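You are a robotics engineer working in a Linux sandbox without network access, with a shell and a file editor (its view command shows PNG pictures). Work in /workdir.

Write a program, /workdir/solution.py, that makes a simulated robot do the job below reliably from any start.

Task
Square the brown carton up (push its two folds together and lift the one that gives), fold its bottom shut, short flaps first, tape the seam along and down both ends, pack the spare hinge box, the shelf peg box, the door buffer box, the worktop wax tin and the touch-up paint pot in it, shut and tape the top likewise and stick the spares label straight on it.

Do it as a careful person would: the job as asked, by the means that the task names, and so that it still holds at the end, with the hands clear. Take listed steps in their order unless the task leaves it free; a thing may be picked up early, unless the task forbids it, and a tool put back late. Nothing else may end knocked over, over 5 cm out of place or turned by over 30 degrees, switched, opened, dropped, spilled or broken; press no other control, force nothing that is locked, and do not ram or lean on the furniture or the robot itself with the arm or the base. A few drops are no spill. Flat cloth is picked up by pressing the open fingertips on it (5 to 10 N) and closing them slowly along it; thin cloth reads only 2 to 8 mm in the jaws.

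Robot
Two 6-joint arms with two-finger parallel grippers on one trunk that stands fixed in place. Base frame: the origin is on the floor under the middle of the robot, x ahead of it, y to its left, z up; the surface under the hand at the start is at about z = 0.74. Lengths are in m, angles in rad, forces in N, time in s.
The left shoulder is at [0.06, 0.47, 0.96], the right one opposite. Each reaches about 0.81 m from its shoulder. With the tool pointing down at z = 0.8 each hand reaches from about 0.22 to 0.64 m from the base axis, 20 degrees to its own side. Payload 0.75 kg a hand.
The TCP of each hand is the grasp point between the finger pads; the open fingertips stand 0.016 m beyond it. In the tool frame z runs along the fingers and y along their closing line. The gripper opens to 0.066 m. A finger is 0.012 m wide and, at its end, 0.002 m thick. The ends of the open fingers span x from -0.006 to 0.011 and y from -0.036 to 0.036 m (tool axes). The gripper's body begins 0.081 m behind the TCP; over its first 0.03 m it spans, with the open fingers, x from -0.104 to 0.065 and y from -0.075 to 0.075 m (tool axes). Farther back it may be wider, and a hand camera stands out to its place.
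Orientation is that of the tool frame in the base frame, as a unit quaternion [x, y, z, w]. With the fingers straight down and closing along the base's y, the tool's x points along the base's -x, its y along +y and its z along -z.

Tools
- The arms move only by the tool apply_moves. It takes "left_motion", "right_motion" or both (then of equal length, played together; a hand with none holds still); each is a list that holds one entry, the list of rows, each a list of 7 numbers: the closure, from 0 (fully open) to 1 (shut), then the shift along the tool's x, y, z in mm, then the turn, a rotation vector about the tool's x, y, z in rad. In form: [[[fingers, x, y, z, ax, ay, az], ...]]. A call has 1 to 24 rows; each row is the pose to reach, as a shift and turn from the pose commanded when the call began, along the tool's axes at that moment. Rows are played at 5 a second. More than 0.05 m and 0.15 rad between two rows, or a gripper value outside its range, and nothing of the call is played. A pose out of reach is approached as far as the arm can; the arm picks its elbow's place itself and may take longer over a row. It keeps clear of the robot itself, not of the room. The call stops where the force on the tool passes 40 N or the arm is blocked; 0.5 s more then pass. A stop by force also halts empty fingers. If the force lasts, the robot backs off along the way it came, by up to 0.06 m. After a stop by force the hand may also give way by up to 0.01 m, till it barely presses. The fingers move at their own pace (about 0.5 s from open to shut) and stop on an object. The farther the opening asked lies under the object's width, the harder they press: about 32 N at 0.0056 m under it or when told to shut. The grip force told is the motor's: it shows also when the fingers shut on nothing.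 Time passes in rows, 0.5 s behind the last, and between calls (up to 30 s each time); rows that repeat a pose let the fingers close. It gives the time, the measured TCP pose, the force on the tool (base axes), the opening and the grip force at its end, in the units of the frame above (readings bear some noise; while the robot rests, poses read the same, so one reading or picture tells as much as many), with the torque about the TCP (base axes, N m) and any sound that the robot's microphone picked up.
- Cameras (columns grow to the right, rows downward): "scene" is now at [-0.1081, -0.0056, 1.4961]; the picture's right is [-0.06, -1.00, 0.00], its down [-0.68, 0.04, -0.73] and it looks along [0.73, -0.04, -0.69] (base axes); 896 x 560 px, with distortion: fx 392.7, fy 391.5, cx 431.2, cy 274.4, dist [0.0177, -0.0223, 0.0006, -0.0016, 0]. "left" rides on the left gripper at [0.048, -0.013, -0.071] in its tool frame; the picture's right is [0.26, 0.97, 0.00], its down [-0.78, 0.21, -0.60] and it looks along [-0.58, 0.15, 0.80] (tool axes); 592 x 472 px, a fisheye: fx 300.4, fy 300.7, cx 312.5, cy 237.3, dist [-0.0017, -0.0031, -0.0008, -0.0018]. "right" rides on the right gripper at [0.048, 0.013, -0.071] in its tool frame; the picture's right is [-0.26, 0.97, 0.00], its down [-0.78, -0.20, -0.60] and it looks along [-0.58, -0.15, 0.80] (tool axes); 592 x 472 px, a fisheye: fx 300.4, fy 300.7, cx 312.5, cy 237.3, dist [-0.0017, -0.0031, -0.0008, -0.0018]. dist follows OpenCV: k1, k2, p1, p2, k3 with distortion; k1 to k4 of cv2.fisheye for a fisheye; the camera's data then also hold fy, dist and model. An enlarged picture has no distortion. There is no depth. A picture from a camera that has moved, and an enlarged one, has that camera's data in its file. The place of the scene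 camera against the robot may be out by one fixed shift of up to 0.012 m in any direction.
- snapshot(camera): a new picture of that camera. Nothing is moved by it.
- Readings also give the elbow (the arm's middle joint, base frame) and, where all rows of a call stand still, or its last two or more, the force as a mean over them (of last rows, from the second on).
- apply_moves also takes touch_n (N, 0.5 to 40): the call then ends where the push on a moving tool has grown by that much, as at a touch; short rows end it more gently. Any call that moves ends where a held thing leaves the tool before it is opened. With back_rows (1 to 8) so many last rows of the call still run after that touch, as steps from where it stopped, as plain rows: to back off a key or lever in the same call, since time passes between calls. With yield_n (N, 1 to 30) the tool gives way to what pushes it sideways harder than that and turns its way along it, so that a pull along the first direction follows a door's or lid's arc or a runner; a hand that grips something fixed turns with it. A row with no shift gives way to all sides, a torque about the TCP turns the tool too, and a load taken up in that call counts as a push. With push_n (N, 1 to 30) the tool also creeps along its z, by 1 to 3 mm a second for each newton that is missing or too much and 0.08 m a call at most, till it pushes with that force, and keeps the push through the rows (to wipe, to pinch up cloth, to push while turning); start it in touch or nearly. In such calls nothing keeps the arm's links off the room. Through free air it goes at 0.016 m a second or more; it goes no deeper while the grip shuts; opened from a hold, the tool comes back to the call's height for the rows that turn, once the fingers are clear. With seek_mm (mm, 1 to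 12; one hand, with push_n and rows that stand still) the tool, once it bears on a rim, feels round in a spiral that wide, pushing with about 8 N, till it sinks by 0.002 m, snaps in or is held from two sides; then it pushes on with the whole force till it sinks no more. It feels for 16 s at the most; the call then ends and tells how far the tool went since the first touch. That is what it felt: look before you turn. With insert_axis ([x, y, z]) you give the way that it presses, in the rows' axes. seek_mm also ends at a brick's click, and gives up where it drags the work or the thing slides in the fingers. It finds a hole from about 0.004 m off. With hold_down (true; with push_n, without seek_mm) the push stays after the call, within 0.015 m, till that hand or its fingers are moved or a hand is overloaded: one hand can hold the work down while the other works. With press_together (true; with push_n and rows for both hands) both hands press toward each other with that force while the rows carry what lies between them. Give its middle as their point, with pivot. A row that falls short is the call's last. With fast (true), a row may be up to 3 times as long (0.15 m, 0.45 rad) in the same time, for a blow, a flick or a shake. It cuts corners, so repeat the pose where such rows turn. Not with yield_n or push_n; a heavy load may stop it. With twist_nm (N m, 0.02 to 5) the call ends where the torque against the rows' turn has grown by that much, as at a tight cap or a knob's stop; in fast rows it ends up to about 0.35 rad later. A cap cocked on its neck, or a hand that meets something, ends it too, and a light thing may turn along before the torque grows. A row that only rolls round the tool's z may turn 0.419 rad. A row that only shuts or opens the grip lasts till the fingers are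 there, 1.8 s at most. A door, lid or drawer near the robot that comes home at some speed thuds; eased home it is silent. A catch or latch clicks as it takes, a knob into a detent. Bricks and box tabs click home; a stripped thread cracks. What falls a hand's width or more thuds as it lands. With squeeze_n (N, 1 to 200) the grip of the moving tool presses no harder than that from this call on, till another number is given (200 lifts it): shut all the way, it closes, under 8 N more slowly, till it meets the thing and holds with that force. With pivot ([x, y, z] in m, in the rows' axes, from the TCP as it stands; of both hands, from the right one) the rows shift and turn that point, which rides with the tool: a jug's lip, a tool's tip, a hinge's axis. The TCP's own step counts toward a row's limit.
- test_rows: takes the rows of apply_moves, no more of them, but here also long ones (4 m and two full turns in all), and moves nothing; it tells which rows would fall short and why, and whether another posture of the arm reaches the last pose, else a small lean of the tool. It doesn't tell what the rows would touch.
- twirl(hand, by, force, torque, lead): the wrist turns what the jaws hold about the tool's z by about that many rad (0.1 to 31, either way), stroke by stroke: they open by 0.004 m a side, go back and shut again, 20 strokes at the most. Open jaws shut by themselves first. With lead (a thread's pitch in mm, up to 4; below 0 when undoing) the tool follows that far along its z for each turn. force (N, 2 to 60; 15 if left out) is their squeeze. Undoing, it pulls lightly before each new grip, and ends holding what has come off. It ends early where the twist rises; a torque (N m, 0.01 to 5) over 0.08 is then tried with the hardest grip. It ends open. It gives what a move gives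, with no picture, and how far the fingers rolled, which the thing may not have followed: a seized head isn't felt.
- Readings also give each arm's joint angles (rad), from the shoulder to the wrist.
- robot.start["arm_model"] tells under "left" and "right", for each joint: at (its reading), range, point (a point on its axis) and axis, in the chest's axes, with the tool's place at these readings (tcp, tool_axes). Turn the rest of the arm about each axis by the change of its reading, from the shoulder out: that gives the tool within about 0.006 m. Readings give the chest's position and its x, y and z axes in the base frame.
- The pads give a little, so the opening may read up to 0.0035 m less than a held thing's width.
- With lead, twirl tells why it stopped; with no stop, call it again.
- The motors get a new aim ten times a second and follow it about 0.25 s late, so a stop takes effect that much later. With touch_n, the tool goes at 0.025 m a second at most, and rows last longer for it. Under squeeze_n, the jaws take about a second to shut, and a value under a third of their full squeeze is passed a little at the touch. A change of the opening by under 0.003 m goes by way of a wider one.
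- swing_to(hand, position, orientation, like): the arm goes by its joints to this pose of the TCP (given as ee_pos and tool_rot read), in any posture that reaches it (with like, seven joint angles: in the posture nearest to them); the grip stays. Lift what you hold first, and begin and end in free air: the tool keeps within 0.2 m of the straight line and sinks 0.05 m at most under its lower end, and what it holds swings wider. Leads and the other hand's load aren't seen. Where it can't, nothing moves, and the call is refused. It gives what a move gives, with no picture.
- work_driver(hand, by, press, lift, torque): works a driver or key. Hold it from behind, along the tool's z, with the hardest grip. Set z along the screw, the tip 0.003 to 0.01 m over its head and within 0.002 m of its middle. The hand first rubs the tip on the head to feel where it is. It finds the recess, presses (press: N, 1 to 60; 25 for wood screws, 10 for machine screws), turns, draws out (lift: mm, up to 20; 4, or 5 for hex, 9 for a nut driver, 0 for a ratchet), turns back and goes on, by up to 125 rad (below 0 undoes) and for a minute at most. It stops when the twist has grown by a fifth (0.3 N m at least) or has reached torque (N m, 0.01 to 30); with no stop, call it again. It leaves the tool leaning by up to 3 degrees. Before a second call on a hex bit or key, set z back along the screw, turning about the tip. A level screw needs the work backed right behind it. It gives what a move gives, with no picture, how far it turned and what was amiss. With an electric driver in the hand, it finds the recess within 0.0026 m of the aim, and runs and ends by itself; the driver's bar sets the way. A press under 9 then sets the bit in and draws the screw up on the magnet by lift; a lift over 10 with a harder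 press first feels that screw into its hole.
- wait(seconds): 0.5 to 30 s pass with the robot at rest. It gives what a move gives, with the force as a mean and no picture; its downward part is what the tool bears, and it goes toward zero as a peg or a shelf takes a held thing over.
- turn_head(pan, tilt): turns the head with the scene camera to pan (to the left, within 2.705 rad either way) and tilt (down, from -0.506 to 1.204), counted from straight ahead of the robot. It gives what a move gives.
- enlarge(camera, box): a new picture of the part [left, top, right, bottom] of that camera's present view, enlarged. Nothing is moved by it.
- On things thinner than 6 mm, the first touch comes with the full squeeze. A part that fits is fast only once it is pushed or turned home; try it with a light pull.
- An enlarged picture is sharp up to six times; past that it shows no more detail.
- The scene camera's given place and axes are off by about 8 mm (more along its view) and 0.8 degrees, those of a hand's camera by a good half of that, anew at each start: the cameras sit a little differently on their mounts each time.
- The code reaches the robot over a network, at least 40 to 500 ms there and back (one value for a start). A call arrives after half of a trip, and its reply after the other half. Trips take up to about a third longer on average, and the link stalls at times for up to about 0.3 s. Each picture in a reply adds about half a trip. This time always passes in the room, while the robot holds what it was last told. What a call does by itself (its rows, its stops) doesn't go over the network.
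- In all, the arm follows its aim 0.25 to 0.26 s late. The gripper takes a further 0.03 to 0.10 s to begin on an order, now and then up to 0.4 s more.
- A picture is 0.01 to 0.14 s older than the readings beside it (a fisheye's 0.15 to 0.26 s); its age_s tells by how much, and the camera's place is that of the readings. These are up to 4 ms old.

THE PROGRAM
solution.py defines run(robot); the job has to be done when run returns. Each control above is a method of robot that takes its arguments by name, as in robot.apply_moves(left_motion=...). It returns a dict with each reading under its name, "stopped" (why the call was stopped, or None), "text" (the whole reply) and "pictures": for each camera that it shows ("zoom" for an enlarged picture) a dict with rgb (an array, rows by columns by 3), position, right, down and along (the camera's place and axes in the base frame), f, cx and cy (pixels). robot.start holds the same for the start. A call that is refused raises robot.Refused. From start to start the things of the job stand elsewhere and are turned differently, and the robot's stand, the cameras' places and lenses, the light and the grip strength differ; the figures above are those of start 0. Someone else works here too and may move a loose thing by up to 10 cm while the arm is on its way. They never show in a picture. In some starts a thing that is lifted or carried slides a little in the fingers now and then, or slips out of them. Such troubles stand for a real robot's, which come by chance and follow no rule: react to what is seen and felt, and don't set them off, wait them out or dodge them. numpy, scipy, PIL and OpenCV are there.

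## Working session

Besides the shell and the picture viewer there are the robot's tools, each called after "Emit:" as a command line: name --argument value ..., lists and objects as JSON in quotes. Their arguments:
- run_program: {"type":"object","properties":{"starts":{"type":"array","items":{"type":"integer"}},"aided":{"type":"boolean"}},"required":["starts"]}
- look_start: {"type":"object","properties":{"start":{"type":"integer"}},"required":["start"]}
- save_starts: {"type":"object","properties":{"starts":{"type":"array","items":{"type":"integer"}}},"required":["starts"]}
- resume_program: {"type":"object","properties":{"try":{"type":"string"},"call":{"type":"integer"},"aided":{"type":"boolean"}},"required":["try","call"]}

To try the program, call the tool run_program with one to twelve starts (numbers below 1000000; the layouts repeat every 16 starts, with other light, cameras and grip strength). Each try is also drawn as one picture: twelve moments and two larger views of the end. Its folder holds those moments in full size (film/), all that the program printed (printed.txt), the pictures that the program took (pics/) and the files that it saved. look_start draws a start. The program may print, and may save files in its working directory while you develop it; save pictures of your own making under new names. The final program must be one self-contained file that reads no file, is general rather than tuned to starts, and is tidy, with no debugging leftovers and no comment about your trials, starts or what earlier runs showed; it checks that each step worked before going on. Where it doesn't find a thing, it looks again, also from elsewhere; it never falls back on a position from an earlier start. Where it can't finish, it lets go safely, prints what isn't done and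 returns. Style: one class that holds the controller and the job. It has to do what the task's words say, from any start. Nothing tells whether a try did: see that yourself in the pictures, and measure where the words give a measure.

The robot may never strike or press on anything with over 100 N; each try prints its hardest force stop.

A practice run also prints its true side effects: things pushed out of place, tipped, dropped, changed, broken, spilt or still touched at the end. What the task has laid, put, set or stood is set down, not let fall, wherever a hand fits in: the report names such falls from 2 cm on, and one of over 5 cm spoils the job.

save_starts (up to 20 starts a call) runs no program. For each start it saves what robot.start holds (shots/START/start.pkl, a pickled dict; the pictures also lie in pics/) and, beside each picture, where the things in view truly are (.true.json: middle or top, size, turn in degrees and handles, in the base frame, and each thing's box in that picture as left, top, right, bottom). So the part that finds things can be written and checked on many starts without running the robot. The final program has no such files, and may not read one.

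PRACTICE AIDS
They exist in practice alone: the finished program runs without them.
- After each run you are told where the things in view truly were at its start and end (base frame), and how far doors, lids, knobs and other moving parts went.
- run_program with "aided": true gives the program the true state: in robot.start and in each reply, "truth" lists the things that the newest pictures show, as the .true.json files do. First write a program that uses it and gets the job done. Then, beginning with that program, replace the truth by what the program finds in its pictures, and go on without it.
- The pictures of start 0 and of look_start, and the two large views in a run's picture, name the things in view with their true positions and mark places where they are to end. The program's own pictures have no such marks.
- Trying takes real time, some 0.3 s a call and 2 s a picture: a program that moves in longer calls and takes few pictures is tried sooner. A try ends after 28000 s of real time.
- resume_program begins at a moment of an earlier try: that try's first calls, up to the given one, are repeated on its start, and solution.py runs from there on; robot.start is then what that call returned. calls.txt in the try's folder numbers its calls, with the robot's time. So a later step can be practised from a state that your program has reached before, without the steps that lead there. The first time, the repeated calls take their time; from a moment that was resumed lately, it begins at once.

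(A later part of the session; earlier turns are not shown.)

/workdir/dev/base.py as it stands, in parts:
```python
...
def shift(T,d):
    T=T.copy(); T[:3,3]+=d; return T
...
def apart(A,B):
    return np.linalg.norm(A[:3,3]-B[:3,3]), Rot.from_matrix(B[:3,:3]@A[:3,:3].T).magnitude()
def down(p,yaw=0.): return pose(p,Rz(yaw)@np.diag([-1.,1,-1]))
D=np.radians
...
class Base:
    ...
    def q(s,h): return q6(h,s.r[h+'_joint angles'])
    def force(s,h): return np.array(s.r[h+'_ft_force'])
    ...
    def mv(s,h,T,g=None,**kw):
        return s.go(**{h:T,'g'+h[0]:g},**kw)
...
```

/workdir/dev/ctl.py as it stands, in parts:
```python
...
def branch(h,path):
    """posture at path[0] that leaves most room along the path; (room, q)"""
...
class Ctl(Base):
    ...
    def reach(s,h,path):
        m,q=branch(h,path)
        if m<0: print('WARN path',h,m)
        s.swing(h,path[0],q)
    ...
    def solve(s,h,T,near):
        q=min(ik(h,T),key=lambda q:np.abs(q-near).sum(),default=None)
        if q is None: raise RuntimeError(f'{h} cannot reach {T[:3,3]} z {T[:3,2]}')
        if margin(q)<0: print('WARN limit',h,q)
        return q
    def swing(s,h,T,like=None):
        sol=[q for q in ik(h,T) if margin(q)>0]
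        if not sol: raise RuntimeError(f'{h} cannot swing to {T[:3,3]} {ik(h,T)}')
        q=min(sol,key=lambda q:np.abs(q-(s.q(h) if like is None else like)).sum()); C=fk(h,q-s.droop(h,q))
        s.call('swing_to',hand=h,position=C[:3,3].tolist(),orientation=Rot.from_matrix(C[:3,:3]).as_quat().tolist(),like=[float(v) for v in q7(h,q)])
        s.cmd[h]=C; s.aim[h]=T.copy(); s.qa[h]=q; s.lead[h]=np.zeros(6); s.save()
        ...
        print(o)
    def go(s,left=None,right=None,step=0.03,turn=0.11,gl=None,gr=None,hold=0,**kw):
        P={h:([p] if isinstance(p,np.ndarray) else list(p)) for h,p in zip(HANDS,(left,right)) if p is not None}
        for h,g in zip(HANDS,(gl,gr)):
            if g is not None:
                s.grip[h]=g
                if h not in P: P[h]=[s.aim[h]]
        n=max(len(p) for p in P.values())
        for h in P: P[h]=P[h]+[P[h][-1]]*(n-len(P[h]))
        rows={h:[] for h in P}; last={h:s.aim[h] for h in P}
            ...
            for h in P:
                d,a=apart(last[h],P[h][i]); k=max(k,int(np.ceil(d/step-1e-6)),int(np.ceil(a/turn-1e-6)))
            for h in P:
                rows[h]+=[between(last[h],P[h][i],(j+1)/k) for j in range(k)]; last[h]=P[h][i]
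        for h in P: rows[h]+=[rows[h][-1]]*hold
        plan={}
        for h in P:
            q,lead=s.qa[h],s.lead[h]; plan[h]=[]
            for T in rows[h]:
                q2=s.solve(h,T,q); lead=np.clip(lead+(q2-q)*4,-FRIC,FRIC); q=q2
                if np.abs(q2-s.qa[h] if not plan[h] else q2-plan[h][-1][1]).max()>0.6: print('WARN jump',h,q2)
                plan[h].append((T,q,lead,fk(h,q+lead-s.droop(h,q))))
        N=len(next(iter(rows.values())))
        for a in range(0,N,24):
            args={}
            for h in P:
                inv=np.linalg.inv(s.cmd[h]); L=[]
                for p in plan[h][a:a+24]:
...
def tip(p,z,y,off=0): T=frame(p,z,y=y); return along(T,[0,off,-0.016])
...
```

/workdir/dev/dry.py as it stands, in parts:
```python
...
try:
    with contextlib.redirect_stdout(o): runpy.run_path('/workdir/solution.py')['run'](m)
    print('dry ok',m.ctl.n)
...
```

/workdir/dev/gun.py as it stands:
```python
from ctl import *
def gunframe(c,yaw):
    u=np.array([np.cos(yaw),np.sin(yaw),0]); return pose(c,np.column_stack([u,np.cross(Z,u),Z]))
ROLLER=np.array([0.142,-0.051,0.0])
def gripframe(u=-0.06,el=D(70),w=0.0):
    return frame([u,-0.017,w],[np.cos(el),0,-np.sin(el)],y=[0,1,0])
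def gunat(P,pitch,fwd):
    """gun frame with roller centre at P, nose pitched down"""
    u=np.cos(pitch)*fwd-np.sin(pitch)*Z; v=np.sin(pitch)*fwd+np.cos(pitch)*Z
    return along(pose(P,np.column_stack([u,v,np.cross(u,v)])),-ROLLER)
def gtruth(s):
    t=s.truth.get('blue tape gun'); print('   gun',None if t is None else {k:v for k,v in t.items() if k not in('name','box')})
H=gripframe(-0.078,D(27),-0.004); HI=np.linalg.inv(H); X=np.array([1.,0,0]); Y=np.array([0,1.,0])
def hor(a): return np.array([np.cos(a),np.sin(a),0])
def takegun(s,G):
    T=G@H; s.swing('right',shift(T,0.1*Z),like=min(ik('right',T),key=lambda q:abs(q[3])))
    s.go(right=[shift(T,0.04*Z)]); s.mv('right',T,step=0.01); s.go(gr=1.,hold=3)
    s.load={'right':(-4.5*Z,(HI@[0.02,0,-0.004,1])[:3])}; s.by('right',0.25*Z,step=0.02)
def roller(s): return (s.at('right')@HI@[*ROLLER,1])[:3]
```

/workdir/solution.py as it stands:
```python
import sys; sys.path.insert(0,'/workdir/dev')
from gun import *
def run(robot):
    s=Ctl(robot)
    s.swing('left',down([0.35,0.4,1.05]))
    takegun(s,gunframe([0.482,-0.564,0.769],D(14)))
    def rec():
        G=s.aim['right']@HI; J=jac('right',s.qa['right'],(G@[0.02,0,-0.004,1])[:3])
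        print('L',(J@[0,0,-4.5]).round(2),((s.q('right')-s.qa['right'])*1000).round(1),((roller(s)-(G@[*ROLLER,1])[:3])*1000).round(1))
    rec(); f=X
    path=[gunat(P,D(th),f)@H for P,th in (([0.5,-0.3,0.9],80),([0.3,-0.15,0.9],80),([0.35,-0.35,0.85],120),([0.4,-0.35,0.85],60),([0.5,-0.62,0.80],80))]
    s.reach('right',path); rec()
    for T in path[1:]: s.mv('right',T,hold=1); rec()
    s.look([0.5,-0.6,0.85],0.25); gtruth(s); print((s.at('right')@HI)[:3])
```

Emit:
run_program --starts '[0]' --aided true

```text
start 0: the program crashed; ended at 16 s after 7 calls; force stops 0; side effects: spares gun is still touched; picture: runs/030_start0/film.png
truly, at the start (base frame, m): brown carton middle [0.421, -0.212, 0.742], turned -76.0 degrees; spare hinge box middle [0.295, 0.156, 0.757], turned -90.0 degrees; brown carton inside top [0.378, -0.223, 0.828], turned -76.0 degrees; shelf peg box middle [0.295, 0.047, 0.753], turned -54.0 degrees; door buffer box middle [0.447, 0.244, 0.755], turned 159.0 degrees; worktop wax tin middle [0.436, -0.006, 0.753], turned -93.0 degrees; touch-up paint pot middle [0.519, -0.026, 0.765], turned 159.0 degrees; spares label middle [0.45, 0.124, 0.815], turned -86.0 degrees; label feeder middle [0.476, 0.126, 0.777], turned -86.0 degrees; brown carton left bottom flap middle [0.325, -0.199, 0.749], turned to 0.0 degrees (shut 90.0, open 0.0); brown carton front bottom flap middle [0.33, -0.234, 0.742], turned to 0.0 degrees (shut 90.0, open 0.0); brown carton left wall middle [0.413, -0.178, 0.749], turned to 2.0 degrees (shut 90.0, open 0.0); brown carton back bottom flap middle [0.371, -0.399, 0.752], turned to 0.0 degrees (shut 90.0, open 0.0); brown carton back wall middle [0.462, -0.377, 0.752], turned to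 178.0 degrees (shut 90.0, open 0.0); brown carton left top flap middle [0.5, -0.156, 0.749], turned to 0.0 degrees (shut 90.0, open 0.0); brown carton front top flap middle [0.512, -0.189, 0.742], turned to 0.0 degrees (shut 90.0, open 0.0)
truly, at the end (base frame, m): brown carton middle [0.421, -0.212, 0.742], turned -76.0 degrees; spare hinge box middle [0.295, 0.156, 0.757], turned -90.0 degrees; brown carton inside top [0.378, -0.223, 0.828], turned -76.0 degrees; shelf peg box middle [0.295, 0.047, 0.753], turned -54.0 degrees; door buffer box middle [0.447, 0.244, 0.755], turned 159.0 degrees; worktop wax tin middle [0.436, -0.006, 0.753], turned -93.0 degrees; touch-up paint pot middle [0.519, -0.026, 0.765], turned 159.0 degrees; spares label middle [0.45, 0.124, 0.815], turned -86.0 degrees; blue tape gun middle [0.482, -0.563, 1.016], turned 14.0 degrees; brown carton back bottom flap middle [0.371, -0.399, 0.752], turned to 0.0 degrees (shut 90.0, open 0.0); brown carton right wall middle [0.471, -0.411, 0.745], turned to 2.0 degrees (shut 90.0, open 0.0); brown carton back wall middle [0.462, -0.377, 0.752], turned to 178.0 degrees (shut 90.0, open 0.0); brown carton right top flap middle [0.558, -0.389, 0.745], turned to -0.0 degrees (shut 90.0, open 0.0); brown carton back top flap middle [0.553, -0.354, 0.752], turned to 0.0 degrees (shut 90.0, open 0.0); label feeder middle [0.476, 0.126, 0.777], turned -86.0 degrees
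truly, parts that move: brown carton left bottom flap turns from 90 (shut) to 0 (open) degrees: 0 at the start, 0 to 0 on the way, 0 at the end; brown carton front bottom flap turns from 90 (shut) to 0 (open) degrees: 0 at the start, 0 to 0 on the way, 0 at the end; brown carton left wall turns from 90 (shut) to 0 (open) degrees: 2 at the start, 2 to 2 on the way, 2 at the end; brown carton back bottom flap turns from 90 (shut) to 0 (open) degrees: 0 at the start, 0 to 0 on the way, 0 at the end; brown carton back wall turns from 90 (shut) to 0 (open) degrees: 178 at the start, 178 to 178 on the way, 178 at the end; brown carton left top flap turns from 90 (shut) to 0 (open) degrees: 0 at the start, 0 to 0 on the way, 0 at the end; brown carton front top flap turns from 90 (shut) to 0 (open) degrees: 0 at the start, 0 to 0 on the way, 0 at the end; brown carton back top flap turns from 90 (shut) to 0 (open) degrees: 0 at the start, 0 to 0 on the way, 0 at the end
L [ 0.    1.7   1.73 -0.93  0.47 -0.07] [-2.   2.7 -2.3  0.   2.8 -1.8] [-0.4 -2.1 -0.8]
Traceback (most recent call last):
  File "solution.py", line 12, in run
    s.reach('right',path); rec()
    ~~~~~~~^^^^^^^^^^^^^^
  File "/workdir/dev/ctl.py", line 35, in reach
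    s.swing(h,path[0],q)
    ~~~~~~~^^^^^^^^^^^^^
  File "/workdir/dev/ctl.py", line 70, in swing
    s.call('swing_to',hand=h,position=C[:3,3].tolist(),orientation=Rot.from_matrix(C[:3,:3]).as_quat().tolist(),like=[float(v) for v in q7(h,q)])
    ~~~~~~^^^^^^^^^^^^^^^^^^^^^^^^^^^^^^^^^^^^^^^^^^^^^^^^^^^^^^^^^^^^^^^^^^^^^^^^^^^^^^^^^^^^^^^^^^^^^^^^^^^^^^^^^^^^^^^^^^^^^^^^^^^^^^^^^^^^^^^
  File "/workdir/dev/ctl.py", line 58, in call
    r=getattr(s.robot,name)(**kw)
Refused: it found no way there; nothing moved
```

```bash
cd /workdir; python3 - <<'E'
p='/workdir/dev/ctl.py'; s=open(p).read()
s=s.replace("        s.swing(h,path[0],q)","""        s.joints(h,q)
    def joints(s,h,q):
        q0=s.qa[h]; n=1
        while True:
            Q=[q0+(q-q0)*t for t in np.linspace(0,1,n+1)]; P=[fk(h,v) for v in Q]
            if all(apart(A,B)[0]<0.035 and apart(A,B)[1]<0.11 for A,B in zip(P,P[1:])) and np.abs(q-q0).max()<0.15*n: break
            n+=1
        s.mv(h,P[1:],step=0.04,turn=0.12,qs={h:Q[1:]})
        if np.abs(s.q(h)-q).max()>0.1: print('WARN posture',s.q(h),q)""")
s=s.replace("gl=None,gr=None,hold=0,**kw):","gl=None,gr=None,hold=0,qs={},**kw):")
s=s.replace("            for T in rows[h]:\n                q2=s.solve(h,T,q);","            for i,T in enumerate(rows[h]):\n                q2=qs[h][i] if h in qs else s.solve(h,T,q);")
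open(p,'w').write(s)
E
python3 - <<'E'
p='/workdir/solution.py'; s=open(p).read()
s=s.replace("s=Ctl(robot)\n","s=Ctl(robot,('030',6))\n").replace("    s.swing('left',down([0.35,0.4,1.05]))\n    takegun(s,gunframe([0.482,-0.564,0.769],D(14)))\n","")
open(p,'w').write(s)
E
cat runs/030_start0/calls.txt | cut -c1-100; python3 dev/dry.py 0 r
```

```text
1 2.0 s swing_to
2 6.1 s swing_to
3 7.8 s apply_moves
4 9.6 s apply_moves
5 11.5 s apply_moves
6 15.1 s apply_moves
dry ok 14
```

Emit:
resume_program --try "030_start0" --call 6 --aided true

```text
start 0: the program ran to its end; ended at 37 s after 8 calls; force stops 0; side effects: spares gun is still touched; picture: runs/031_start0/film.png
truly, at the start (base frame, m): brown carton middle [0.421, -0.212, 0.742], turned -76.0 degrees; spare hinge box middle [0.295, 0.156, 0.757], turned -90.0 degrees; brown carton inside top [0.378, -0.223, 0.828], turned -76.0 degrees; shelf peg box middle [0.295, 0.047, 0.753], turned -54.0 degrees; door buffer box middle [0.447, 0.244, 0.755], turned 159.0 degrees; worktop wax tin middle [0.436, -0.006, 0.753], turned -93.0 degrees; touch-up paint pot middle [0.519, -0.026, 0.765], turned 159.0 degrees; spares label middle [0.45, 0.124, 0.815], turned -86.0 degrees; label feeder middle [0.476, 0.126, 0.777], turned -86.0 degrees; brown carton left bottom flap middle [0.325, -0.199, 0.749], turned to 0.0 degrees (shut 90.0, open 0.0); brown carton front bottom flap middle [0.33, -0.234, 0.742], turned to 0.0 degrees (shut 90.0, open 0.0); brown carton left wall middle [0.413, -0.178, 0.749], turned to 2.0 degrees (shut 90.0, open 0.0); brown carton back bottom flap middle [0.371, -0.399, 0.752], turned to 0.0 degrees (shut 90.0, open 0.0); brown carton back wall middle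 [0.462, -0.377, 0.752], turned to 178.0 degrees (shut 90.0, open 0.0); brown carton left top flap middle [0.5, -0.156, 0.749], turned to 0.0 degrees (shut 90.0, open 0.0); brown carton front top flap middle [0.512, -0.189, 0.742], turned to 0.0 degrees (shut 90.0, open 0.0)
truly, at the end (base frame, m): brown carton middle [0.421, -0.212, 0.742], turned -76.0 degrees; spare hinge box middle [0.295, 0.156, 0.757], turned -90.0 degrees; brown carton inside top [0.378, -0.223, 0.828], turned -76.0 degrees; shelf peg box middle [0.295, 0.047, 0.753], turned -54.0 degrees; door buffer box middle [0.447, 0.244, 0.755], turned 159.0 degrees; worktop wax tin middle [0.436, -0.006, 0.753], turned -93.0 degrees; touch-up paint pot middle [0.519, -0.026, 0.765], turned 159.0 degrees; spares label middle [0.45, 0.124, 0.815], turned -86.0 degrees; blue tape gun middle [0.527, -0.622, 0.947], turned -4.0 degrees; brown carton right wall middle [0.471, -0.411, 0.745], turned to 2.0 degrees (shut 90.0, open 0.0); brown carton back wall middle [0.462, -0.377, 0.752], turned to 178.0 degrees (shut 90.0, open 0.0); brown carton right top flap middle [0.558, -0.389, 0.745], turned to -0.0 degrees (shut 90.0, open 0.0); brown carton back bottom flap middle [0.371, -0.399, 0.752], turned to 0.0 degrees (shut 90.0, open 0.0); brown carton back top flap middle [0.553, -0.354, 0.752], turned to 0.0 degrees (shut 90.0, open 0.0); label feeder middle [0.476, 0.126, 0.777], turned -86.0 degrees; carton leaflet middle [0.801, -0.36, 0.873], turned -101.0 degrees
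truly, parts that move: brown carton left bottom flap turns from 90 (shut) to 0 (open) degrees: 0 at the start, 0 to 0 on the way, 0 at the end; brown carton front bottom flap turns from 90 (shut) to 0 (open) degrees: 0 at the start, 0 to 0 on the way, 0 at the end; brown carton left wall turns from 90 (shut) to 0 (open) degrees: 2 at the start, 2 to 2 on the way, 2 at the end; brown carton back bottom flap turns from 90 (shut) to 0 (open) degrees: 0 at the start, 0 to 0 on the way, 0 at the end; brown carton back wall turns from 90 (shut) to 0 (open) degrees: 178 at the start, 178 to 178 on the way, 178 at the end; brown carton left top flap turns from 90 (shut) to 0 (open) degrees: 0 at the start, 0 to 0 on the way, 0 at the end; brown carton front top flap turns from 90 (shut) to 0 (open) degrees: 0 at the start, 0 to 0 on the way, 0 at the end; brown carton back top flap turns from 90 (shut) to 0 (open) degrees: 0 at the start, 0 to 0 on the way, 0 at the end
L [ 0.    1.7   1.73 -0.93  0.47 -0.07] [-2.   2.7 -2.3  0.  -6.2  0.2] [-0.5  1.   0.5]
L [ 0.    2.23  1.69 -0.34  0.36  0.07] [ 6.1  2.3  0.  -3.6 -3.1  4.9] [-0.9  1.9 -0.4]
L [ 0.    1.89  1.84 -0.05  0.49  0.07] [  7.7   8.8 -10.6  -4.1  -2.2   5.7] [1.2 3.3 0.9]
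L [ 0.    1.81  0.82 -0.44 -0.44 -0.07] [-7.9  0.6 -2.1 -1.9  0.8 -2.3] [ 0.7 -3.5  0.5]
L [ 0.    1.53  2.1  -0.27  0.66  0.13] [  2.5  -1.    0.1   0.3 -10.1  -9.5] [3.3 0.1 1.9]
L [ 0.    2.15  1.39 -0.5   0.03  0.07] [-1.2  5.  -5.2 -0.8 -4.   1.6] [ 1.  -2.9 -0.4]
   T wall 2.0 | bot B0.0 | top B0.0 | ([0.421, -0.212, 0.742], -76.0, 0)
   gun {'centre': [0.527, -0.622, 0.947], 'size': [0.307, 0.125, 0.058], 'yaw': -4.0, 'tilt': 89, 'foot_top_z': [0.784, 1.109], 'handles': [[0.494, -0.621, 1.036]]}
[[ 0.1744  0.9847 -0.0047  0.5264]
 [-0.0057 -0.0037 -1.     -0.6223]
 [-0.9847  0.1744  0.005   0.9483]]
```

```bash
cd /workdir; cat > solution.py <<'E'
import sys; sys.path.insert(0,'/workdir/dev')
from gun import *
def run(robot):
    s=Ctl(robot,('030',6)); f=Y
    g=lambda y,z,th:gunat([0.42,y,z],D(th),f)@H
    def rec(t): print(t,roller(s).round(4),s.force('right'),s.r['right_moment'],s.r['stopped'] or '',[l for l in s.r['text'].split('\n') if 'sound' in l or 'micro' in l])
    s.reach('right',[g(-0.6,0.85,80),g(-0.6,0.75,80),g(-0.72,0.75,80),g(-0.72,0.75,150)]); 
    s.mv('right',g(-0.6,0.765,80),hold=2); rec('air'); s.look([0.42,-0.64,0.78],0.12)
    s.mv('right',g(-0.6,0.745,80),step=0.005,hold=2); rec('down')
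    for y in (-0.62,-0.66,-0.72):
        s.mv('right',g(y,0.745,80),step=0.01); rec('drag')
    s.look([0.42,-0.64,0.78],0.12); gtruth(s)
    for th in (110,130,140,150,158):
        s.mv('right',g(-0.72,0.747,th),turn=0.06); rec(th)
    s.look([0.42,-0.64,0.78],0.12)
    s.mv('right',g(-0.75,0.77,158),step=0.005); rec('pull'); s.look([0.42,-0.64,0.78],0.12)
    s.mv('right',g(-0.75,0.85,90)); rec('up'); s.look([0.42,-0.68,0.8],0.14); gtruth(s); print(list(s.truth))
E
python3 dev/dry.py 0 r
```

```text
dry ok 26
WARN path right -0.0057772233135562345
WARN limit right [-0.5033  0.6033  0.7141 -0.2795  2.2248 -0.629 ]
```

```bash
cd /workdir; sed -i 's/\[0.42,y,z\]/[0.39,y,z]/' solution.py; python3 dev/dry.py 0 r
```

```text
dry ok 26
```

Emit:
resume_program --try "030_start0" --call 6 --aided true

```text
start 0: the program ran to its end; ended at 54 s after 20 calls; force stops 1, the hardest at 43 N; side effects: spares gun is still touched; picture: runs/032_start0/film.png
truly, at the start (base frame, m): brown carton middle [0.421, -0.212, 0.742], turned -76.0 degrees; spare hinge box middle [0.295, 0.156, 0.757], turned -90.0 degrees; brown carton inside top [0.378, -0.223, 0.828], turned -76.0 degrees; shelf peg box middle [0.295, 0.047, 0.753], turned -54.0 degrees; door buffer box middle [0.447, 0.244, 0.755], turned 159.0 degrees; worktop wax tin middle [0.436, -0.006, 0.753], turned -93.0 degrees; touch-up paint pot middle [0.519, -0.026, 0.765], turned 159.0 degrees; spares label middle [0.45, 0.124, 0.815], turned -86.0 degrees; label feeder middle [0.476, 0.126, 0.777], turned -86.0 degrees; brown carton left bottom flap middle [0.325, -0.199, 0.749], turned to 0.0 degrees (shut 90.0, open 0.0); brown carton front bottom flap middle [0.33, -0.234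, 0.742], turned to 0.0 degrees (shut 90.0, open 0.0); brown carton left wall middle [0.413, -0.178, 0.749], turned to 2.0 degrees (shut 90.0, open 0.0); brown carton back bottom flap middle [0.371, -0.399, 0.752], turned to 0.0 degrees (shut 90.0, open 0.0); brown carton back wall middle [0.462, -0.377, 0.752], turned to 178.0 degrees (shut 90.0, open 0.0); brown carton left top flap middle [0.5, -0.156, 0.749], turned to 0.0 degrees (shut 90.0, open 0.0); brown carton front top flap middle [0.512, -0.189, 0.742], turned to 0.0 degrees (shut 90.0, open 0.0)
truly, at the end (base frame, m): brown carton middle [0.421, -0.212, 0.742], turned -76.0 degrees; spare hinge box middle [0.295, 0.156, 0.757], turned -90.0 degrees; brown carton inside top [0.378, -0.223, 0.828], turned -76.0 degrees; shelf peg box middle [0.295, 0.047, 0.753], turned -54.0 degrees; door buffer box middle [0.447, 0.244, 0.755], turned 159.0 degrees; worktop wax tin middle [0.436, -0.006, 0.753], turned -93.0 degrees; touch-up paint pot middle [0.519, -0.026, 0.765], turned 159.0 degrees; spares label middle [0.45, 0.124, 0.815], turned -86.0 degrees; blue tape gun middle [0.388, -0.703, 0.994], turned -3.0 degrees; label feeder middle [0.476, 0.126, 0.777], turned -86.0 degrees; brown carton right bottom flap middle [0.383, -0.432, 0.745], turned to -0.0 degrees (shut 90.0, open 0.0)
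truly, parts that move: brown carton left bottom flap turns from 90 (shut) to 0 (open) degrees: 0 at the start, 0 to 0 on the way, 0 at the end; brown carton front bottom flap turns from 90 (shut) to 0 (open) degrees: 0 at the start, 0 to 0 on the way, 0 at the end; brown carton left wall turns from 90 (shut) to 0 (open) degrees: 2 at the start, 2 to 2 on the way, 2 at the end; brown carton back bottom flap turns from 90 (shut) to 0 (open) degrees: 0 at the start, 0 to 0 on the way, 0 at the end; brown carton back wall turns from 90 (shut) to 0 (open) degrees: 178 at the start, 178 to 178 on the way, 178 at the end; brown carton left top flap turns from 90 (shut) to 0 (open) degrees: 0 at the start, 0 to 0 on the way, 0 at the end; brown carton front top flap turns from 90 (shut) to 0 (open) degrees: 0 at the start, 0 to 0 on the way, 0 at the end; brown carton right bottom flap turns from 90 (shut) to 0 (open) degrees: -0 at the start, -0 to -0 on the way, -0 at the end
air [ 0.3925 -0.5988  0.7647] [ 0.1 -0.5 -2.7] [-0.17, 0.1, 0.05]  []
   T wall 2.0 | bot R-0.0 F0.0 B0.0 | top B0.0 | ([0.421, -0.212, 0.742], -76.0, 0)
down [ 0.3914 -0.5983  0.7529] [ 1.7  0.5 13.4] [-0.05, 0.2, -0.01]  []
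drag [ 0.3917 -0.6191  0.753 ] [-2.1  2.3  5.5] [0.11, 0.07, -0.05]  []
drag [ 0.391  -0.6587  0.7529] [-2.3  2.   4.3] [0.05, 0.03, -0.04]  []
drag [ 0.3906 -0.7178  0.7528] [-2.7  2.8  3.3] [0.05, 0.0, -0.06]  []
   T wall 2.0 | bot R-0.0 B0.0 | top  | ([0.421, -0.212, 0.742], -76.0, 0)
   gun {'centre': [0.388, -0.694, 0.9], 'size': [0.307, 0.125, 0.058], 'yaw': 88.0, 'tilt': 90, 'foot_top_z': [0.738, 1.062], 'handles': [[0.388, -0.726, 0.989]]}
110 [ 0.3921 -0.7231  0.7497] [ 4.  -1.2 -1.9] [-0.17, 0.07, -0.03]  []
130 [ 0.3909 -0.7228  0.753 ] [0.1 1.4 2.9] [0.15, -0.11, 0.08]  []
140 [ 0.3972 -0.7247  0.7723] [-2.9  4.6 16.1] [-0.86, 0.16, -0.09]  []
150 [ 0.3993 -0.7218  0.7949] [-6.5  8.5 35.9] [-2.09, 0.67, -0.35]  []
[21] stopped | l [0.35  0.399 1.049] e[ 0.3 -0.8 -0.8] 0.4d F[ 0. -0.  1.] g66.2 | r [ 0.391 -0.506  0.856] e[0. 0. 0.] 0.0d F[ 2. -0.  2.] g22.8 STOP stopped in row 2 (right hand): the force on the tool passed its limit at 43 N (the readings are from after the stop); the commanded pose is now the measured one
158 [ 0.4002 -0.7217  0.8009] [ 2.4 -0.4  1.8] [-0.4, 0.06, -0.01] stopped in row 2 (right hand): the force on the tool passed its limit at 43 N (the readings are from after the stop); the commanded pose is now the measured one []
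   T wall 2.0 | bot L0.0 R-0.0 F0.0 B0.0 | top B0.0 | ([0.421, -0.212, 0.742], -76.0, 0)
pull [ 0.4049 -0.7473  0.8094] [ 0.6  8.9 23.7] [-1.64, 0.41, -0.12]  []
   T wall 2.0 | bot L0.0 R-0.0 F0.0 B0.0 | top B0.0 | ([0.421, -0.212, 0.742], -76.0, 0)
up [ 0.3892 -0.7515  0.8518] [-3.7  2.5 -5.6] [-0.14, 0.0, -0.02]  []
   T wall None | bot R-0.0 | top  | ([0.421, -0.212, 0.742], -76.0, 0)
   gun {'centre': [0.388, -0.703, 0.994], 'size': [0.307, 0.125, 0.058], 'yaw': -2.0, 'tilt': 88, 'foot_top_z': [0.839, 1.149], 'handles': [[0.384, -0.72, 1.087]]}
['brown carton', 'spare hinge box', 'brown carton inside', 'shelf peg box', 'door buffer box', 'worktop wax tin', 'touch-up paint pot', 'spares label', 'blue tape gun', 'label feeder', 'brown carton right bottom flap']
```

```bash
cd /workdir; python3 dev/mont.py last zoom 3 560
```

```text
/workdir/runs/032_start0 5 (1680, 702)
```

View /workdir/tmp/m.png

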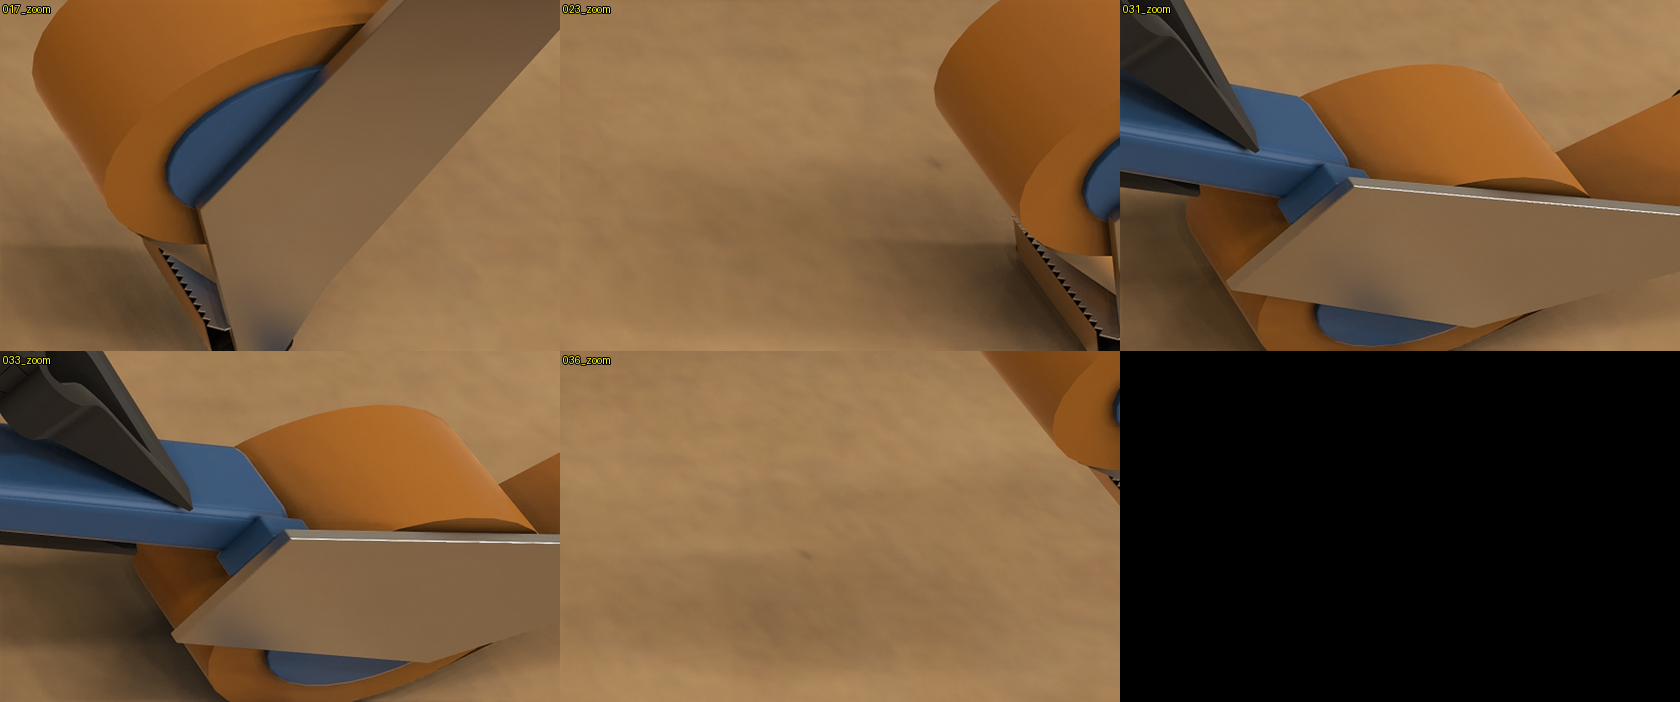

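```bash
cd /workdir; cat > solution.py <<'E'
import sys; sys.path.insert(0,'/workdir/dev')
from gun import *
def run(robot):
    s=Ctl(robot,('030',6)); f=X
    g=lambda x,z,th:gunat([x,-0.3,z],D(th),f)@H
    def rec(t): print(t,roller(s).round(4),s.force('right'),s.r['right_moment'],s.force('left'),s.r['stopped'] or '',[l for l in s.r['text'].split('\n') if 'sound' in l or 'micro' in l])
    T=tip([0.35,-0.14,0.752],[0.3,-0.65,-0.7],[1,0.45,0]); s.go(gl=1.); s.swing('left',shift(T,0.06*Z)); s.mv('left',shift(T,-0.022*Z),step=0.01)
    s.reach('right',[g(0.54,0.85,80),g(0.54,0.75,80),g(0.36,0.75,80),g(0.36,0.75,125)]); 
    s.mv('right',g(0.54,0.775,80),hold=2); rec('air')
    s.mv('right',g(0.54,0.757,80),step=0.005,hold=2); rec('down')
    for x in (0.52,0.48,0.44,0.40):
        s.mv('right',g(x,0.757,80),step=0.01); rec('drag')
    s.look([0.47,-0.3,0.76],0.16); gtruth(s)
    s.mv('right',g(0.40,0.757,122),turn=0.06); rec('pitch')
    s.mv('right',g(0.37,0.78,122),step=0.005); rec('pull')
    s.mv('right',g(0.37,0.85,80)); rec('up'); s.look([0.45,-0.3,0.8],0.16); gtruth(s); print(list(s.truth))
E
python3 dev/dry.py 0 r
```

```text
dry ok 23
```

Emit:
resume_program --try "030_start0" --call 6 --aided true

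```text
start 0: the program ran to its end; ended at 52 s after 17 calls; force stops 0; side effects: spares carton left bottom is still touched; spares gun is still touched; picture: runs/033_start0/film.png
truly, at the start (base frame, m): brown carton middle [0.421, -0.212, 0.742], turned -76.0 degrees; spare hinge box middle [0.295, 0.156, 0.757], turned -90.0 degrees; brown carton inside top [0.378, -0.223, 0.828], turned -76.0 degrees; shelf peg box middle [0.295, 0.047, 0.753], turned -54.0 degrees; door buffer box middle [0.447, 0.244, 0.755], turned 159.0 degrees; worktop wax tin middle [0.436, -0.006, 0.753], turned -93.0 degrees; touch-up paint pot middle [0.519, -0.026, 0.765], turned 159.0 degrees; spares label middle [0.45, 0.124, 0.815], turned -86.0 degrees; label feeder middle [0.476, 0.126, 0.777], turned -86.0 degrees; brown carton left bottom flap middle [0.325, -0.199, 0.749], turned to 0.0 degrees (shut 90.0, open 0.0); brown carton front bottom flap middle [0.33, -0.234, 0.742], turned to 0.0 degrees (shut 90.0, open 0.0); brown carton left wall middle [0.413, -0.178, 0.749], turned to 2.0 degrees (shut 90.0, open 0.0); brown carton back bottom flap middle [0.371, -0.399, 0.752], turned to 0.0 degrees (shut 90.0, open 0.0); brown carton back wall middle [0.462, -0.377, 0.752], turned to 178.0 degrees (shut 90.0, open 0.0); brown carton left top flap middle [0.5, -0.156, 0.749], turned to 0.0 degrees (shut 90.0, open 0.0); brown carton front top flap middle [0.512, -0.189, 0.742], turned to 0.0 degrees (shut 90.0, open 0.0)
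truly, at the end (base frame, m): brown carton middle [0.424, -0.218, 0.742], turned -76.0 degrees; spare hinge box middle [0.295, 0.156, 0.757], turned -90.0 degrees; brown carton inside top [0.381, -0.229, 0.828], turned -76.0 degrees; shelf peg box middle [0.295, 0.047, 0.753], turned -54.0 degrees; door buffer box middle [0.447, 0.244, 0.755], turned 159.0 degrees; worktop wax tin middle [0.436, -0.006, 0.753], turned -93.0 degrees; touch-up paint pot middle [0.519, -0.026, 0.765], turned 159.0 degrees; spares label middle [0.45, 0.124, 0.815], turned -86.0 degrees; brown carton left bottom flap middle [0.329, -0.206, 0.748], turned to 0.2 degrees (shut 90.0, open 0.0); brown carton left wall middle [0.416, -0.184, 0.749], turned to 2.0 degrees (shut 90.0, open 0.0); brown carton front bottom flap middle [0.333, -0.241, 0.742], turned to 0.1 degrees (shut 90.0, open 0.0); blue tape gun middle [0.396, -0.299, 0.997], turned -1.0 degrees; brown carton left top flap middle [0.503, -0.162, 0.749], turned to 0.0 degrees (shut 90.0, open 0.0); brown carton front top flap middle [0.515, -0.195, 0.742], turned to 0.0 degrees (shut 90.0, open 0.0); brown carton back bottom flap middle [0.374, -0.405, 0.751], turned to 0.4 degrees (shut 90.0, open 0.0); brown carton back wall middle [0.466, -0.383, 0.752], turned to 178.0 degrees (shut 90.0, open 0.0)
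truly, parts that move: brown carton left bottom flap turns from 90 (shut) to 0 (open) degrees: 0 at the start, 0 to 0.2 on the way, 0.2 at the end; brown carton front bottom flap turns from 90 (shut) to 0 (open) degrees: 0 at the start, 0 to 0.1 on the way, 0.1 at the end; brown carton left wall turns from 90 (shut) to 0 (open) degrees: 2 at the start, 2 to 2 on the way, 2 at the end; brown carton back bottom flap turns from 90 (shut) to 0 (open) degrees: 0 at the start, 0 to 0.4 on the way, 0.4 at the end; brown carton back wall turns from 90 (shut) to 0 (open) degrees: 178 at the start, 178 to 178 on the way, 178 at the end; brown carton left top flap turns from 90 (shut) to 0 (open) degrees: 0 at the start, 0 to 0 on the way, 0 at the end; brown carton front top flap turns from 90 (shut) to 0 (open) degrees: 0 at the start, 0 to 0 on the way, 0 at the end; brown carton right bottom flap turns from 90 (shut) to 0 (open) degrees: -0 at the start, -0 to -0 on the way, -0 at the end
air [ 0.5437 -0.2988  0.7784] [ 0.3  0.1 -3.5] [-0.01, 0.23, 0.02] [-1.   1.5  8.4]  []
down [ 0.5483 -0.2941  0.7653] [ 0.9 -0.1  5.8] [-0.16, 0.24, -0.05] [-1.4  1.7  7.5]  []
drag [ 0.5301 -0.2976  0.7654] [3.1 0.4 1. ] [-0.05, 0.1, -0.01] [-0.6  1.4  8.7]  []
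drag [ 0.4923 -0.2972  0.7658] [3.7 0.5 0.9] [-0.02, 0.04, 0.03] [-0.9  2.2  8.8]  []
drag [ 0.4515 -0.2978  0.7657] [2.1 0.4 1.5] [0.05, -0.03, 0.05] [-1.7  1.2  7.6]  []
drag [ 0.412  -0.2968  0.7655] [2.8 0.8 3.6] [-0.03, -0.03, 0.0] [-1.2  0.6  8.5]  []
   T wall 2.0 | bot L0.2 F0.0 B0.0 | top L0.0 F0.0 | ([0.424, -0.218, 0.742], -76.0, 0)
   gun {'centre': [0.433, -0.298, 0.914], 'size': [0.307, 0.125, 0.058], 'yaw': 0.0, 'tilt': 90, 'foot_top_z': [0.751, 1.077], 'handles': [[0.398, -0.297, 1.002]]}
pitch [ 0.3991 -0.2995  0.7601] [-5.6 -1.7 -3.1] [-0.04, -0.03, -0.02] [-1.1  1.1  8.4]  []
pull [ 0.3703 -0.3001  0.7759] [ 6.1 -0.2 -4.2] [0.04, -0.11, -0.03] [-1.3  1.   8.9]  []
up [ 0.3712 -0.299   0.8499] [ 1.5  1.3 -3.1] [0.02, 0.2, 0.05] [-0.2  1.6  8.6]  []
   T wall 2.0 | bot L0.2 F0.1 B0.4 | top L0.0 F0.0 | ([0.424, -0.218, 0.742], -76.0, 0)
   gun {'centre': [0.396, -0.299, 0.997], 'size': [0.307, 0.125, 0.058], 'yaw': -1.0, 'tilt': 90, 'foot_top_z': [0.836, 1.159], 'handles': [[0.364, -0.298, 1.087]]}
['brown carton', 'spare hinge box', 'brown carton inside', 'shelf peg box', 'door buffer box', 'worktop wax tin', 'touch-up paint pot', 'spares label', 'brown carton left bottom flap', 'brown carton left wall', 'brown carton front bottom flap', 'blue tape gun', 'brown carton left top flap', 'brown carton front top flap', 'brown carton back bottom flap', 'brown carton back wall']
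```

```bash
cd /workdir; python3 dev/mont.py last zoom 2 700
```

```text
/workdir/runs/033_start0 2 (1400, 439)
```

View /workdir/tmp/m.png

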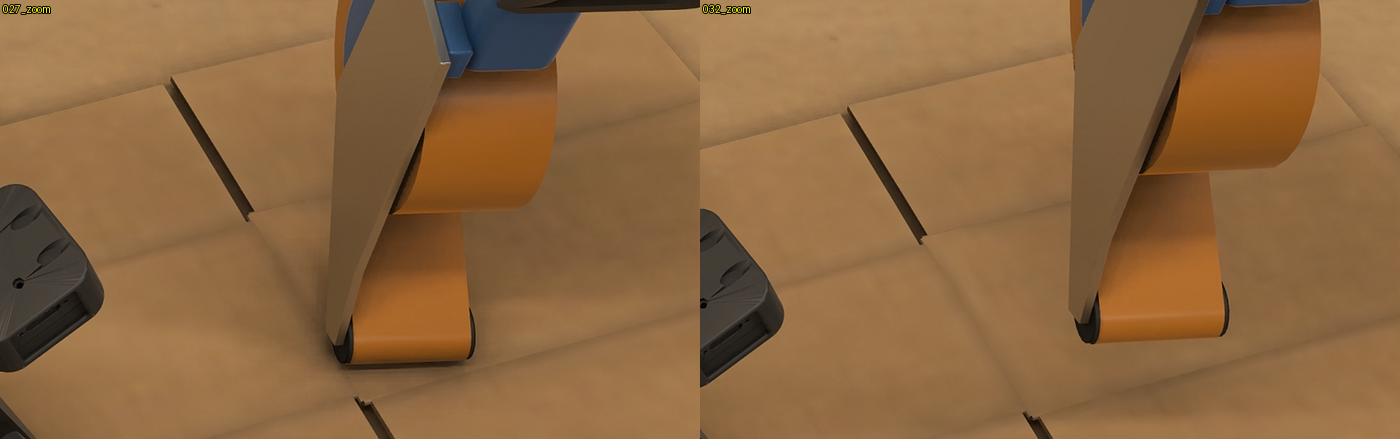

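```bash
cd /workdir; cat > dev/scan1.py <<'E'
import sys; sys.path.insert(0,'/workdir/dev')
from gun import *
def tapepath(c,top,f,p0=80,p1=48):
    P=lambda d,z,th:gunat(np.array([*c,top])+f*d+z*Z,D(th),f)@H
    return [P(0.16,0.03,p0),P(0.15,-0.05,p0),P(0.132,-0.05,p0),P(0.132,0.012,p0),P(0,0.012,65),P(-0.132,0.012,p1),P(-0.132,-0.06,p1),P(-0.132,-0.06,80),P(-0.17,0.02,80)]
for yaw in (-110,-90,-75,-20,0,20,45):
  for top in (0.935,):
    print('fwd',yaw,'top',top,' y:',[-0.05,-0.1,-0.15,-0.2,-0.25,-0.3,-0.35])
    for x in (0.36,0.40,0.44,0.48):
        print('  x',x,' '.join('%5.2f'%max(-1,branch('right',tapepath((x,y),top,hor(D(yaw))))[0]) for y in (-0.05,-0.1,-0.15,-0.2,-0.25,-0.3,-0.35)))
E
python3 dev/scan1.py; python3 - <<'E'
import sys; sys.path.insert(0,'/workdir/dev')
import inspect,layouts; print(inspect.getsource(layouts)[:1500])
E
```

```text
fwd -110 top 0.935  y: [-0.05, -0.1, -0.15, -0.2, -0.25, -0.3, -0.35]
  x 0.36 -1.00 -1.00 -1.00 -1.00 -1.00 -1.00 -1.00
  x 0.4 -1.00 -1.00 -1.00 -1.00 -1.00 -1.00 -1.00
  x 0.44 -1.00 -1.00 -1.00 -1.00 -1.00 -1.00 -1.00
  x 0.48 -1.00 -1.00 -1.00 -1.00 -1.00 -1.00 -1.00
fwd -90 top 0.935  y: [-0.05, -0.1, -0.15, -0.2, -0.25, -0.3, -0.35]
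  x 0.36 -1.00 -1.00 -1.00 -1.00 -1.00 -1.00 -1.00
  x 0.4 -1.00 -1.00 -1.00 -1.00 -1.00 -1.00 -1.00
  x 0.44 -1.00 -1.00 -1.00 -1.00 -1.00 -1.00 -1.00
  x 0.48 -1.00 -1.00 -1.00 -1.00 -1.00 -1.00 -1.00
fwd -75 top 0.935  y: [-0.05, -0.1, -0.15, -0.2, -0.25, -0.3, -0.35]
  x 0.36 -1.00 -1.00 -1.00 -1.00 -1.00 -0.35 -1.00
  x 0.4 -1.00 -1.00 -1.00 -1.00 -1.00 -1.00 -1.00
  x 0.44 -1.00 -1.00 -1.00 -1.00 -1.00 -1.00 -1.00
  x 0.48 -1.00 -1.00 -1.00 -1.00 -1.00 -1.00 -0.13
fwd -20 top 0.935  y: [-0.05, -0.1, -0.15, -0.2, -0.25, -0.3, -0.35]
  x 0.36 -1.00 -1.00 -1.00 -1.00 -1.00 -1.00 -1.00
  x 0.4 -1.00 -1.00 -1.00 -1.00 -1.00 -1.00 -1.00
  x 0.44 -1.00 -1.00 -1.00 -1.00 -1.00 -1.00 -1.00
  x 0.48 -1.00 -1.00 -1.00 -1.00 -1.00 -1.00 -1.00
fwd 0 top 0.935  y: [-0.05, -0.1, -0.15, -0.2, -0.25, -0.3, -0.35]
  x 0.36 -1.00 -1.00 -1.00 -1.00 -1.00 -1.00 -1.00
  x 0.4 -1.00 -1.00 -1.00 -1.00 -1.00 -1.00 -1.00
  x 0.44 -1.00 -1.00 -1.00 -1.00 -1.00 -1.00 -1.00
  x 0.48 -1.00 -1.00 -1.00 -1.00 -1.00 -1.00 -1.00
fwd 20 top 0.935  y: [-0.05, -0.1, -0.15, -0.2, -0.25, -0.3, -0.35]
  x 0.36 -1.00 -1.00 -1.00 -1.00 -1.00 -1.00 -1.00
  x 0.4 -1.00 -1.00 -1.00 -1.00 -1.00 -1.00 -1.00
  x 0.44 -1.00 -1.00 -1.00 -1.00 -1.00 -1.00 -1.00
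  x 0.48 -1.00 -1.00 -1.00 -1.00 -1.00 -1.00 -1.00
fwd 45 top 0.935  y: [-0.05, -0.1, -0.15, -0.2, -0.25, -0.3, -0.35]
  x 0.36 -1.00 -1.00 -1.00 -1.00 -1.00 -1.00 -1.00
  x 0.4 -1.00 -1.00 -1.00 -1.00 -1.00 -1.00 -1.00
  x 0.44 -1.00 -1.00 -1.00 -1.00 -1.00 -1.00 -1.00
  x 0.48 -1.00 -1.00 -1.00 -1.00 -1.00 -1.00 -1.00
import json,glob,numpy as np,cv2,pickle
def truth(s):
    o={}
    for f in sorted(glob.glob(f'/workdir/shots/{s}/pics/000_*.true.json')):
        d=json.load(open(f))
        for t in (d if isinstance(d,list) else d.get('things',d)): o[t['name']]=t
    return o
if __name__=='__main__':
  from base import *
  tiles=[]
  for s in range(16):
    T=truth(s); pic=loadpic(f'/workdir/shots/{s}/pics/000_scene')
    res=0.003; xs=np.arange(0.95,0.1,-res); ys=np.arange(0.5,-0.85,-res)
    P=np.stack([xs[:,None]+0*ys,0*xs[:,None]+ys,0.74+0*xs[:,None]*ys],-1)
    uv=project(pic,P.reshape(-1,3)).reshape(len(xs),len(ys),2).astype(np.float32)
    im=cv2.remap(pic['rgb'],uv[...,0],uv[...,1],cv2.INTER_LINEAR)
    px=lambda p:(int((0.5-p[1])/res),int((0.95-p[0])/res))
    for x in (0.2,0.4,0.6,0.8): im[int((0.95-x)/res),::5]=255
    for y in (-0.6,-0.4,-0.2,0,0.2,0.4): im[::5,int((0.5-y)/res)]=255
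    for n,t in T.items():
        if 'size' in t and 'centre' in t and n!='spares label':
            c=np.array(t['centre'][:2]); a=np.array([np.cos(D(t['yaw'])),np.sin(D(t['yaw']))]); b=np.array([-a[1],a[0]]); w,h=np.array(t['size'][:2])/2
            if n=='brown carton': c=c+0.085*a; w,h=0.205,0.1345
            cv2.polylines(im,[np.array([px(c+i*w*a+j*h*b) for i,j in((1,1),(1,-1),(-1,-1),(-1,1))])],True,(0,255,255),1)
    cv2.putText(im,str(s),(3,18),0,0.6,(255,255,0),2); tiles.append(im)
  cv2.imwrite('/workdir/tmp/m.png',np.vstack([np.hstack(tiles[i:i+4]) for i in range(0,16,4)])[...,::-1])
```

```bash
cd /workdir; cat > dev/scan1.py <<'E'
import sys; sys.path.insert(0,'/workdir/dev')
from gun import *
def tapepath(c,top,f,H,p0=66,p1=46):
    P=lambda d,z,th:gunat(np.array([*c,top])+f*d+z*Z,D(th),f)@H
    return [P(0.15,0.02,50),P(0.15,-0.045,p0),P(0.132,-0.045,p0),P(0.132,0.012,50),P(0,0.012,p1),P(-0.132,0.012,p1),P(-0.132,-0.05,p1),P(-0.132,-0.05,70),P(-0.16,0.02,50)]
ys=(-0.05,-0.1,-0.15,-0.2,-0.25,-0.3,-0.35)
for nm,H in (('27',gripframe(-0.078,D(27),-0.004)),('46',gripframe(-0.048,D(46),-0.004))):
 for top in (0.935,0.85):
  print('grip',nm,'top',top)
  for x in (0.38,0.43,0.48):
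    print('  x',x,' | '.join('%d: '%yaw+''.join('%2s'%('.' if m<0 else min(9,int(m*20))) for m in [branch('right',tapepath((x,y),top,hor(D(yaw)),H))[0] for y in ys]) for yaw in (-90,0,20,45,70,90)))
E
python3 dev/scan1.py
```

```text
grip 27 top 0.935
  x 0.38 -90:  . . . . . . . | 0:  . . . . . . . | 20:  0 1 2 2 . . . | 45:  . 1 5 2 0 . . | 70:  . . 1 1 . . . | 90:  . . . . . . .
  x 0.43 -90:  . . . . . . . | 0:  . . . . . . . | 20:  . 1 5 8 9 1 . | 45:  . . 0 3 3 1 0 | 70:  . . . . . . . | 90:  . . . . . . .
  x 0.48 -90:  . . . . . . . | 0:  . . . . 1 6 9 | 20:  . . . 2 4 6 5 | 45:  . . . . . 1 1 | 70:  . . . . . . . | 90:  . . . . . . .
grip 27 top 0.85
  x 0.38 -90:  . . . . . . . | 0:  . . . . . . . | 20:  . . . . . . . | 45:  3 7 7 6 4 3 3 | 70:  . 3 7 5 4 2 1 | 90:  . 0 3 2 0 . .
  x 0.43 -90:  . . . . . . . | 0:  . . . . . . . | 20:  . 0 4 6 5 4 2 | 45:  . 2 6 9 7 5 4 | 70:  . . 1 5 4 3 1 | 90:  . . . 0 . . .
  x 0.48 -90:  . . . . . . . | 0:  . . . . . 1 5 | 20:  . 1 5 7 7 7 8 | 45:  . . . 3 5 7 6 | 70:  . . . . 2 2 1 | 90:  . . . . . . .
grip 46 top 0.935
  x 0.38 -90:  . . . . . . 6 | 0:  . . . . . . . | 20:  6 9 9 8 3 . . | 45:  . 1 5 2 0 . . | 70:  . . . . . . . | 90:  . . . . . . .
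  x 0.43 -90:  . . . . . . 3 | 0:  . . . . 2 7 7 | 20:  0 3 7 9 9 3 0 | 45:  . . . 1 2 0 . | 70:  . . . . . . . | 90:  . . . . . . .
  x 0.48 -90:  . . . . . . . | 0:  . . . 5 9 9 9 | 20:  . . 0 2 4 5 4 | 45:  . . . . . . . | 70:  . . . . . . . | 90:  . . . . . . .
grip 46 top 0.85
  x 0.38 -90:  . . . . . 4 9 | 0:  . . . . . . . | 20:  . . 4 3 3 0 0 | 45:  1 6 9 7 4 3 2 | 70:  . . 3 3 1 0 . | 90:  . . . . . . .
  x 0.43 -90:  . . . . . 1 8 | 0:  . . . . . 2 2 | 20:  3 8 6 5 5 6 4 | 45:  . . 3 6 6 4 3 | 70:  . . . 0 1 . . | 90:  . . . . . . .
  x 0.48 -90:  . . . . . . 5 | 0:  . . . . 0 4 4 | 20:  . 1 5 7 7 8 8 | 45:  . . . . 1 3 3 | 70:  . . . . . . . | 90:  . . . . . . .
```

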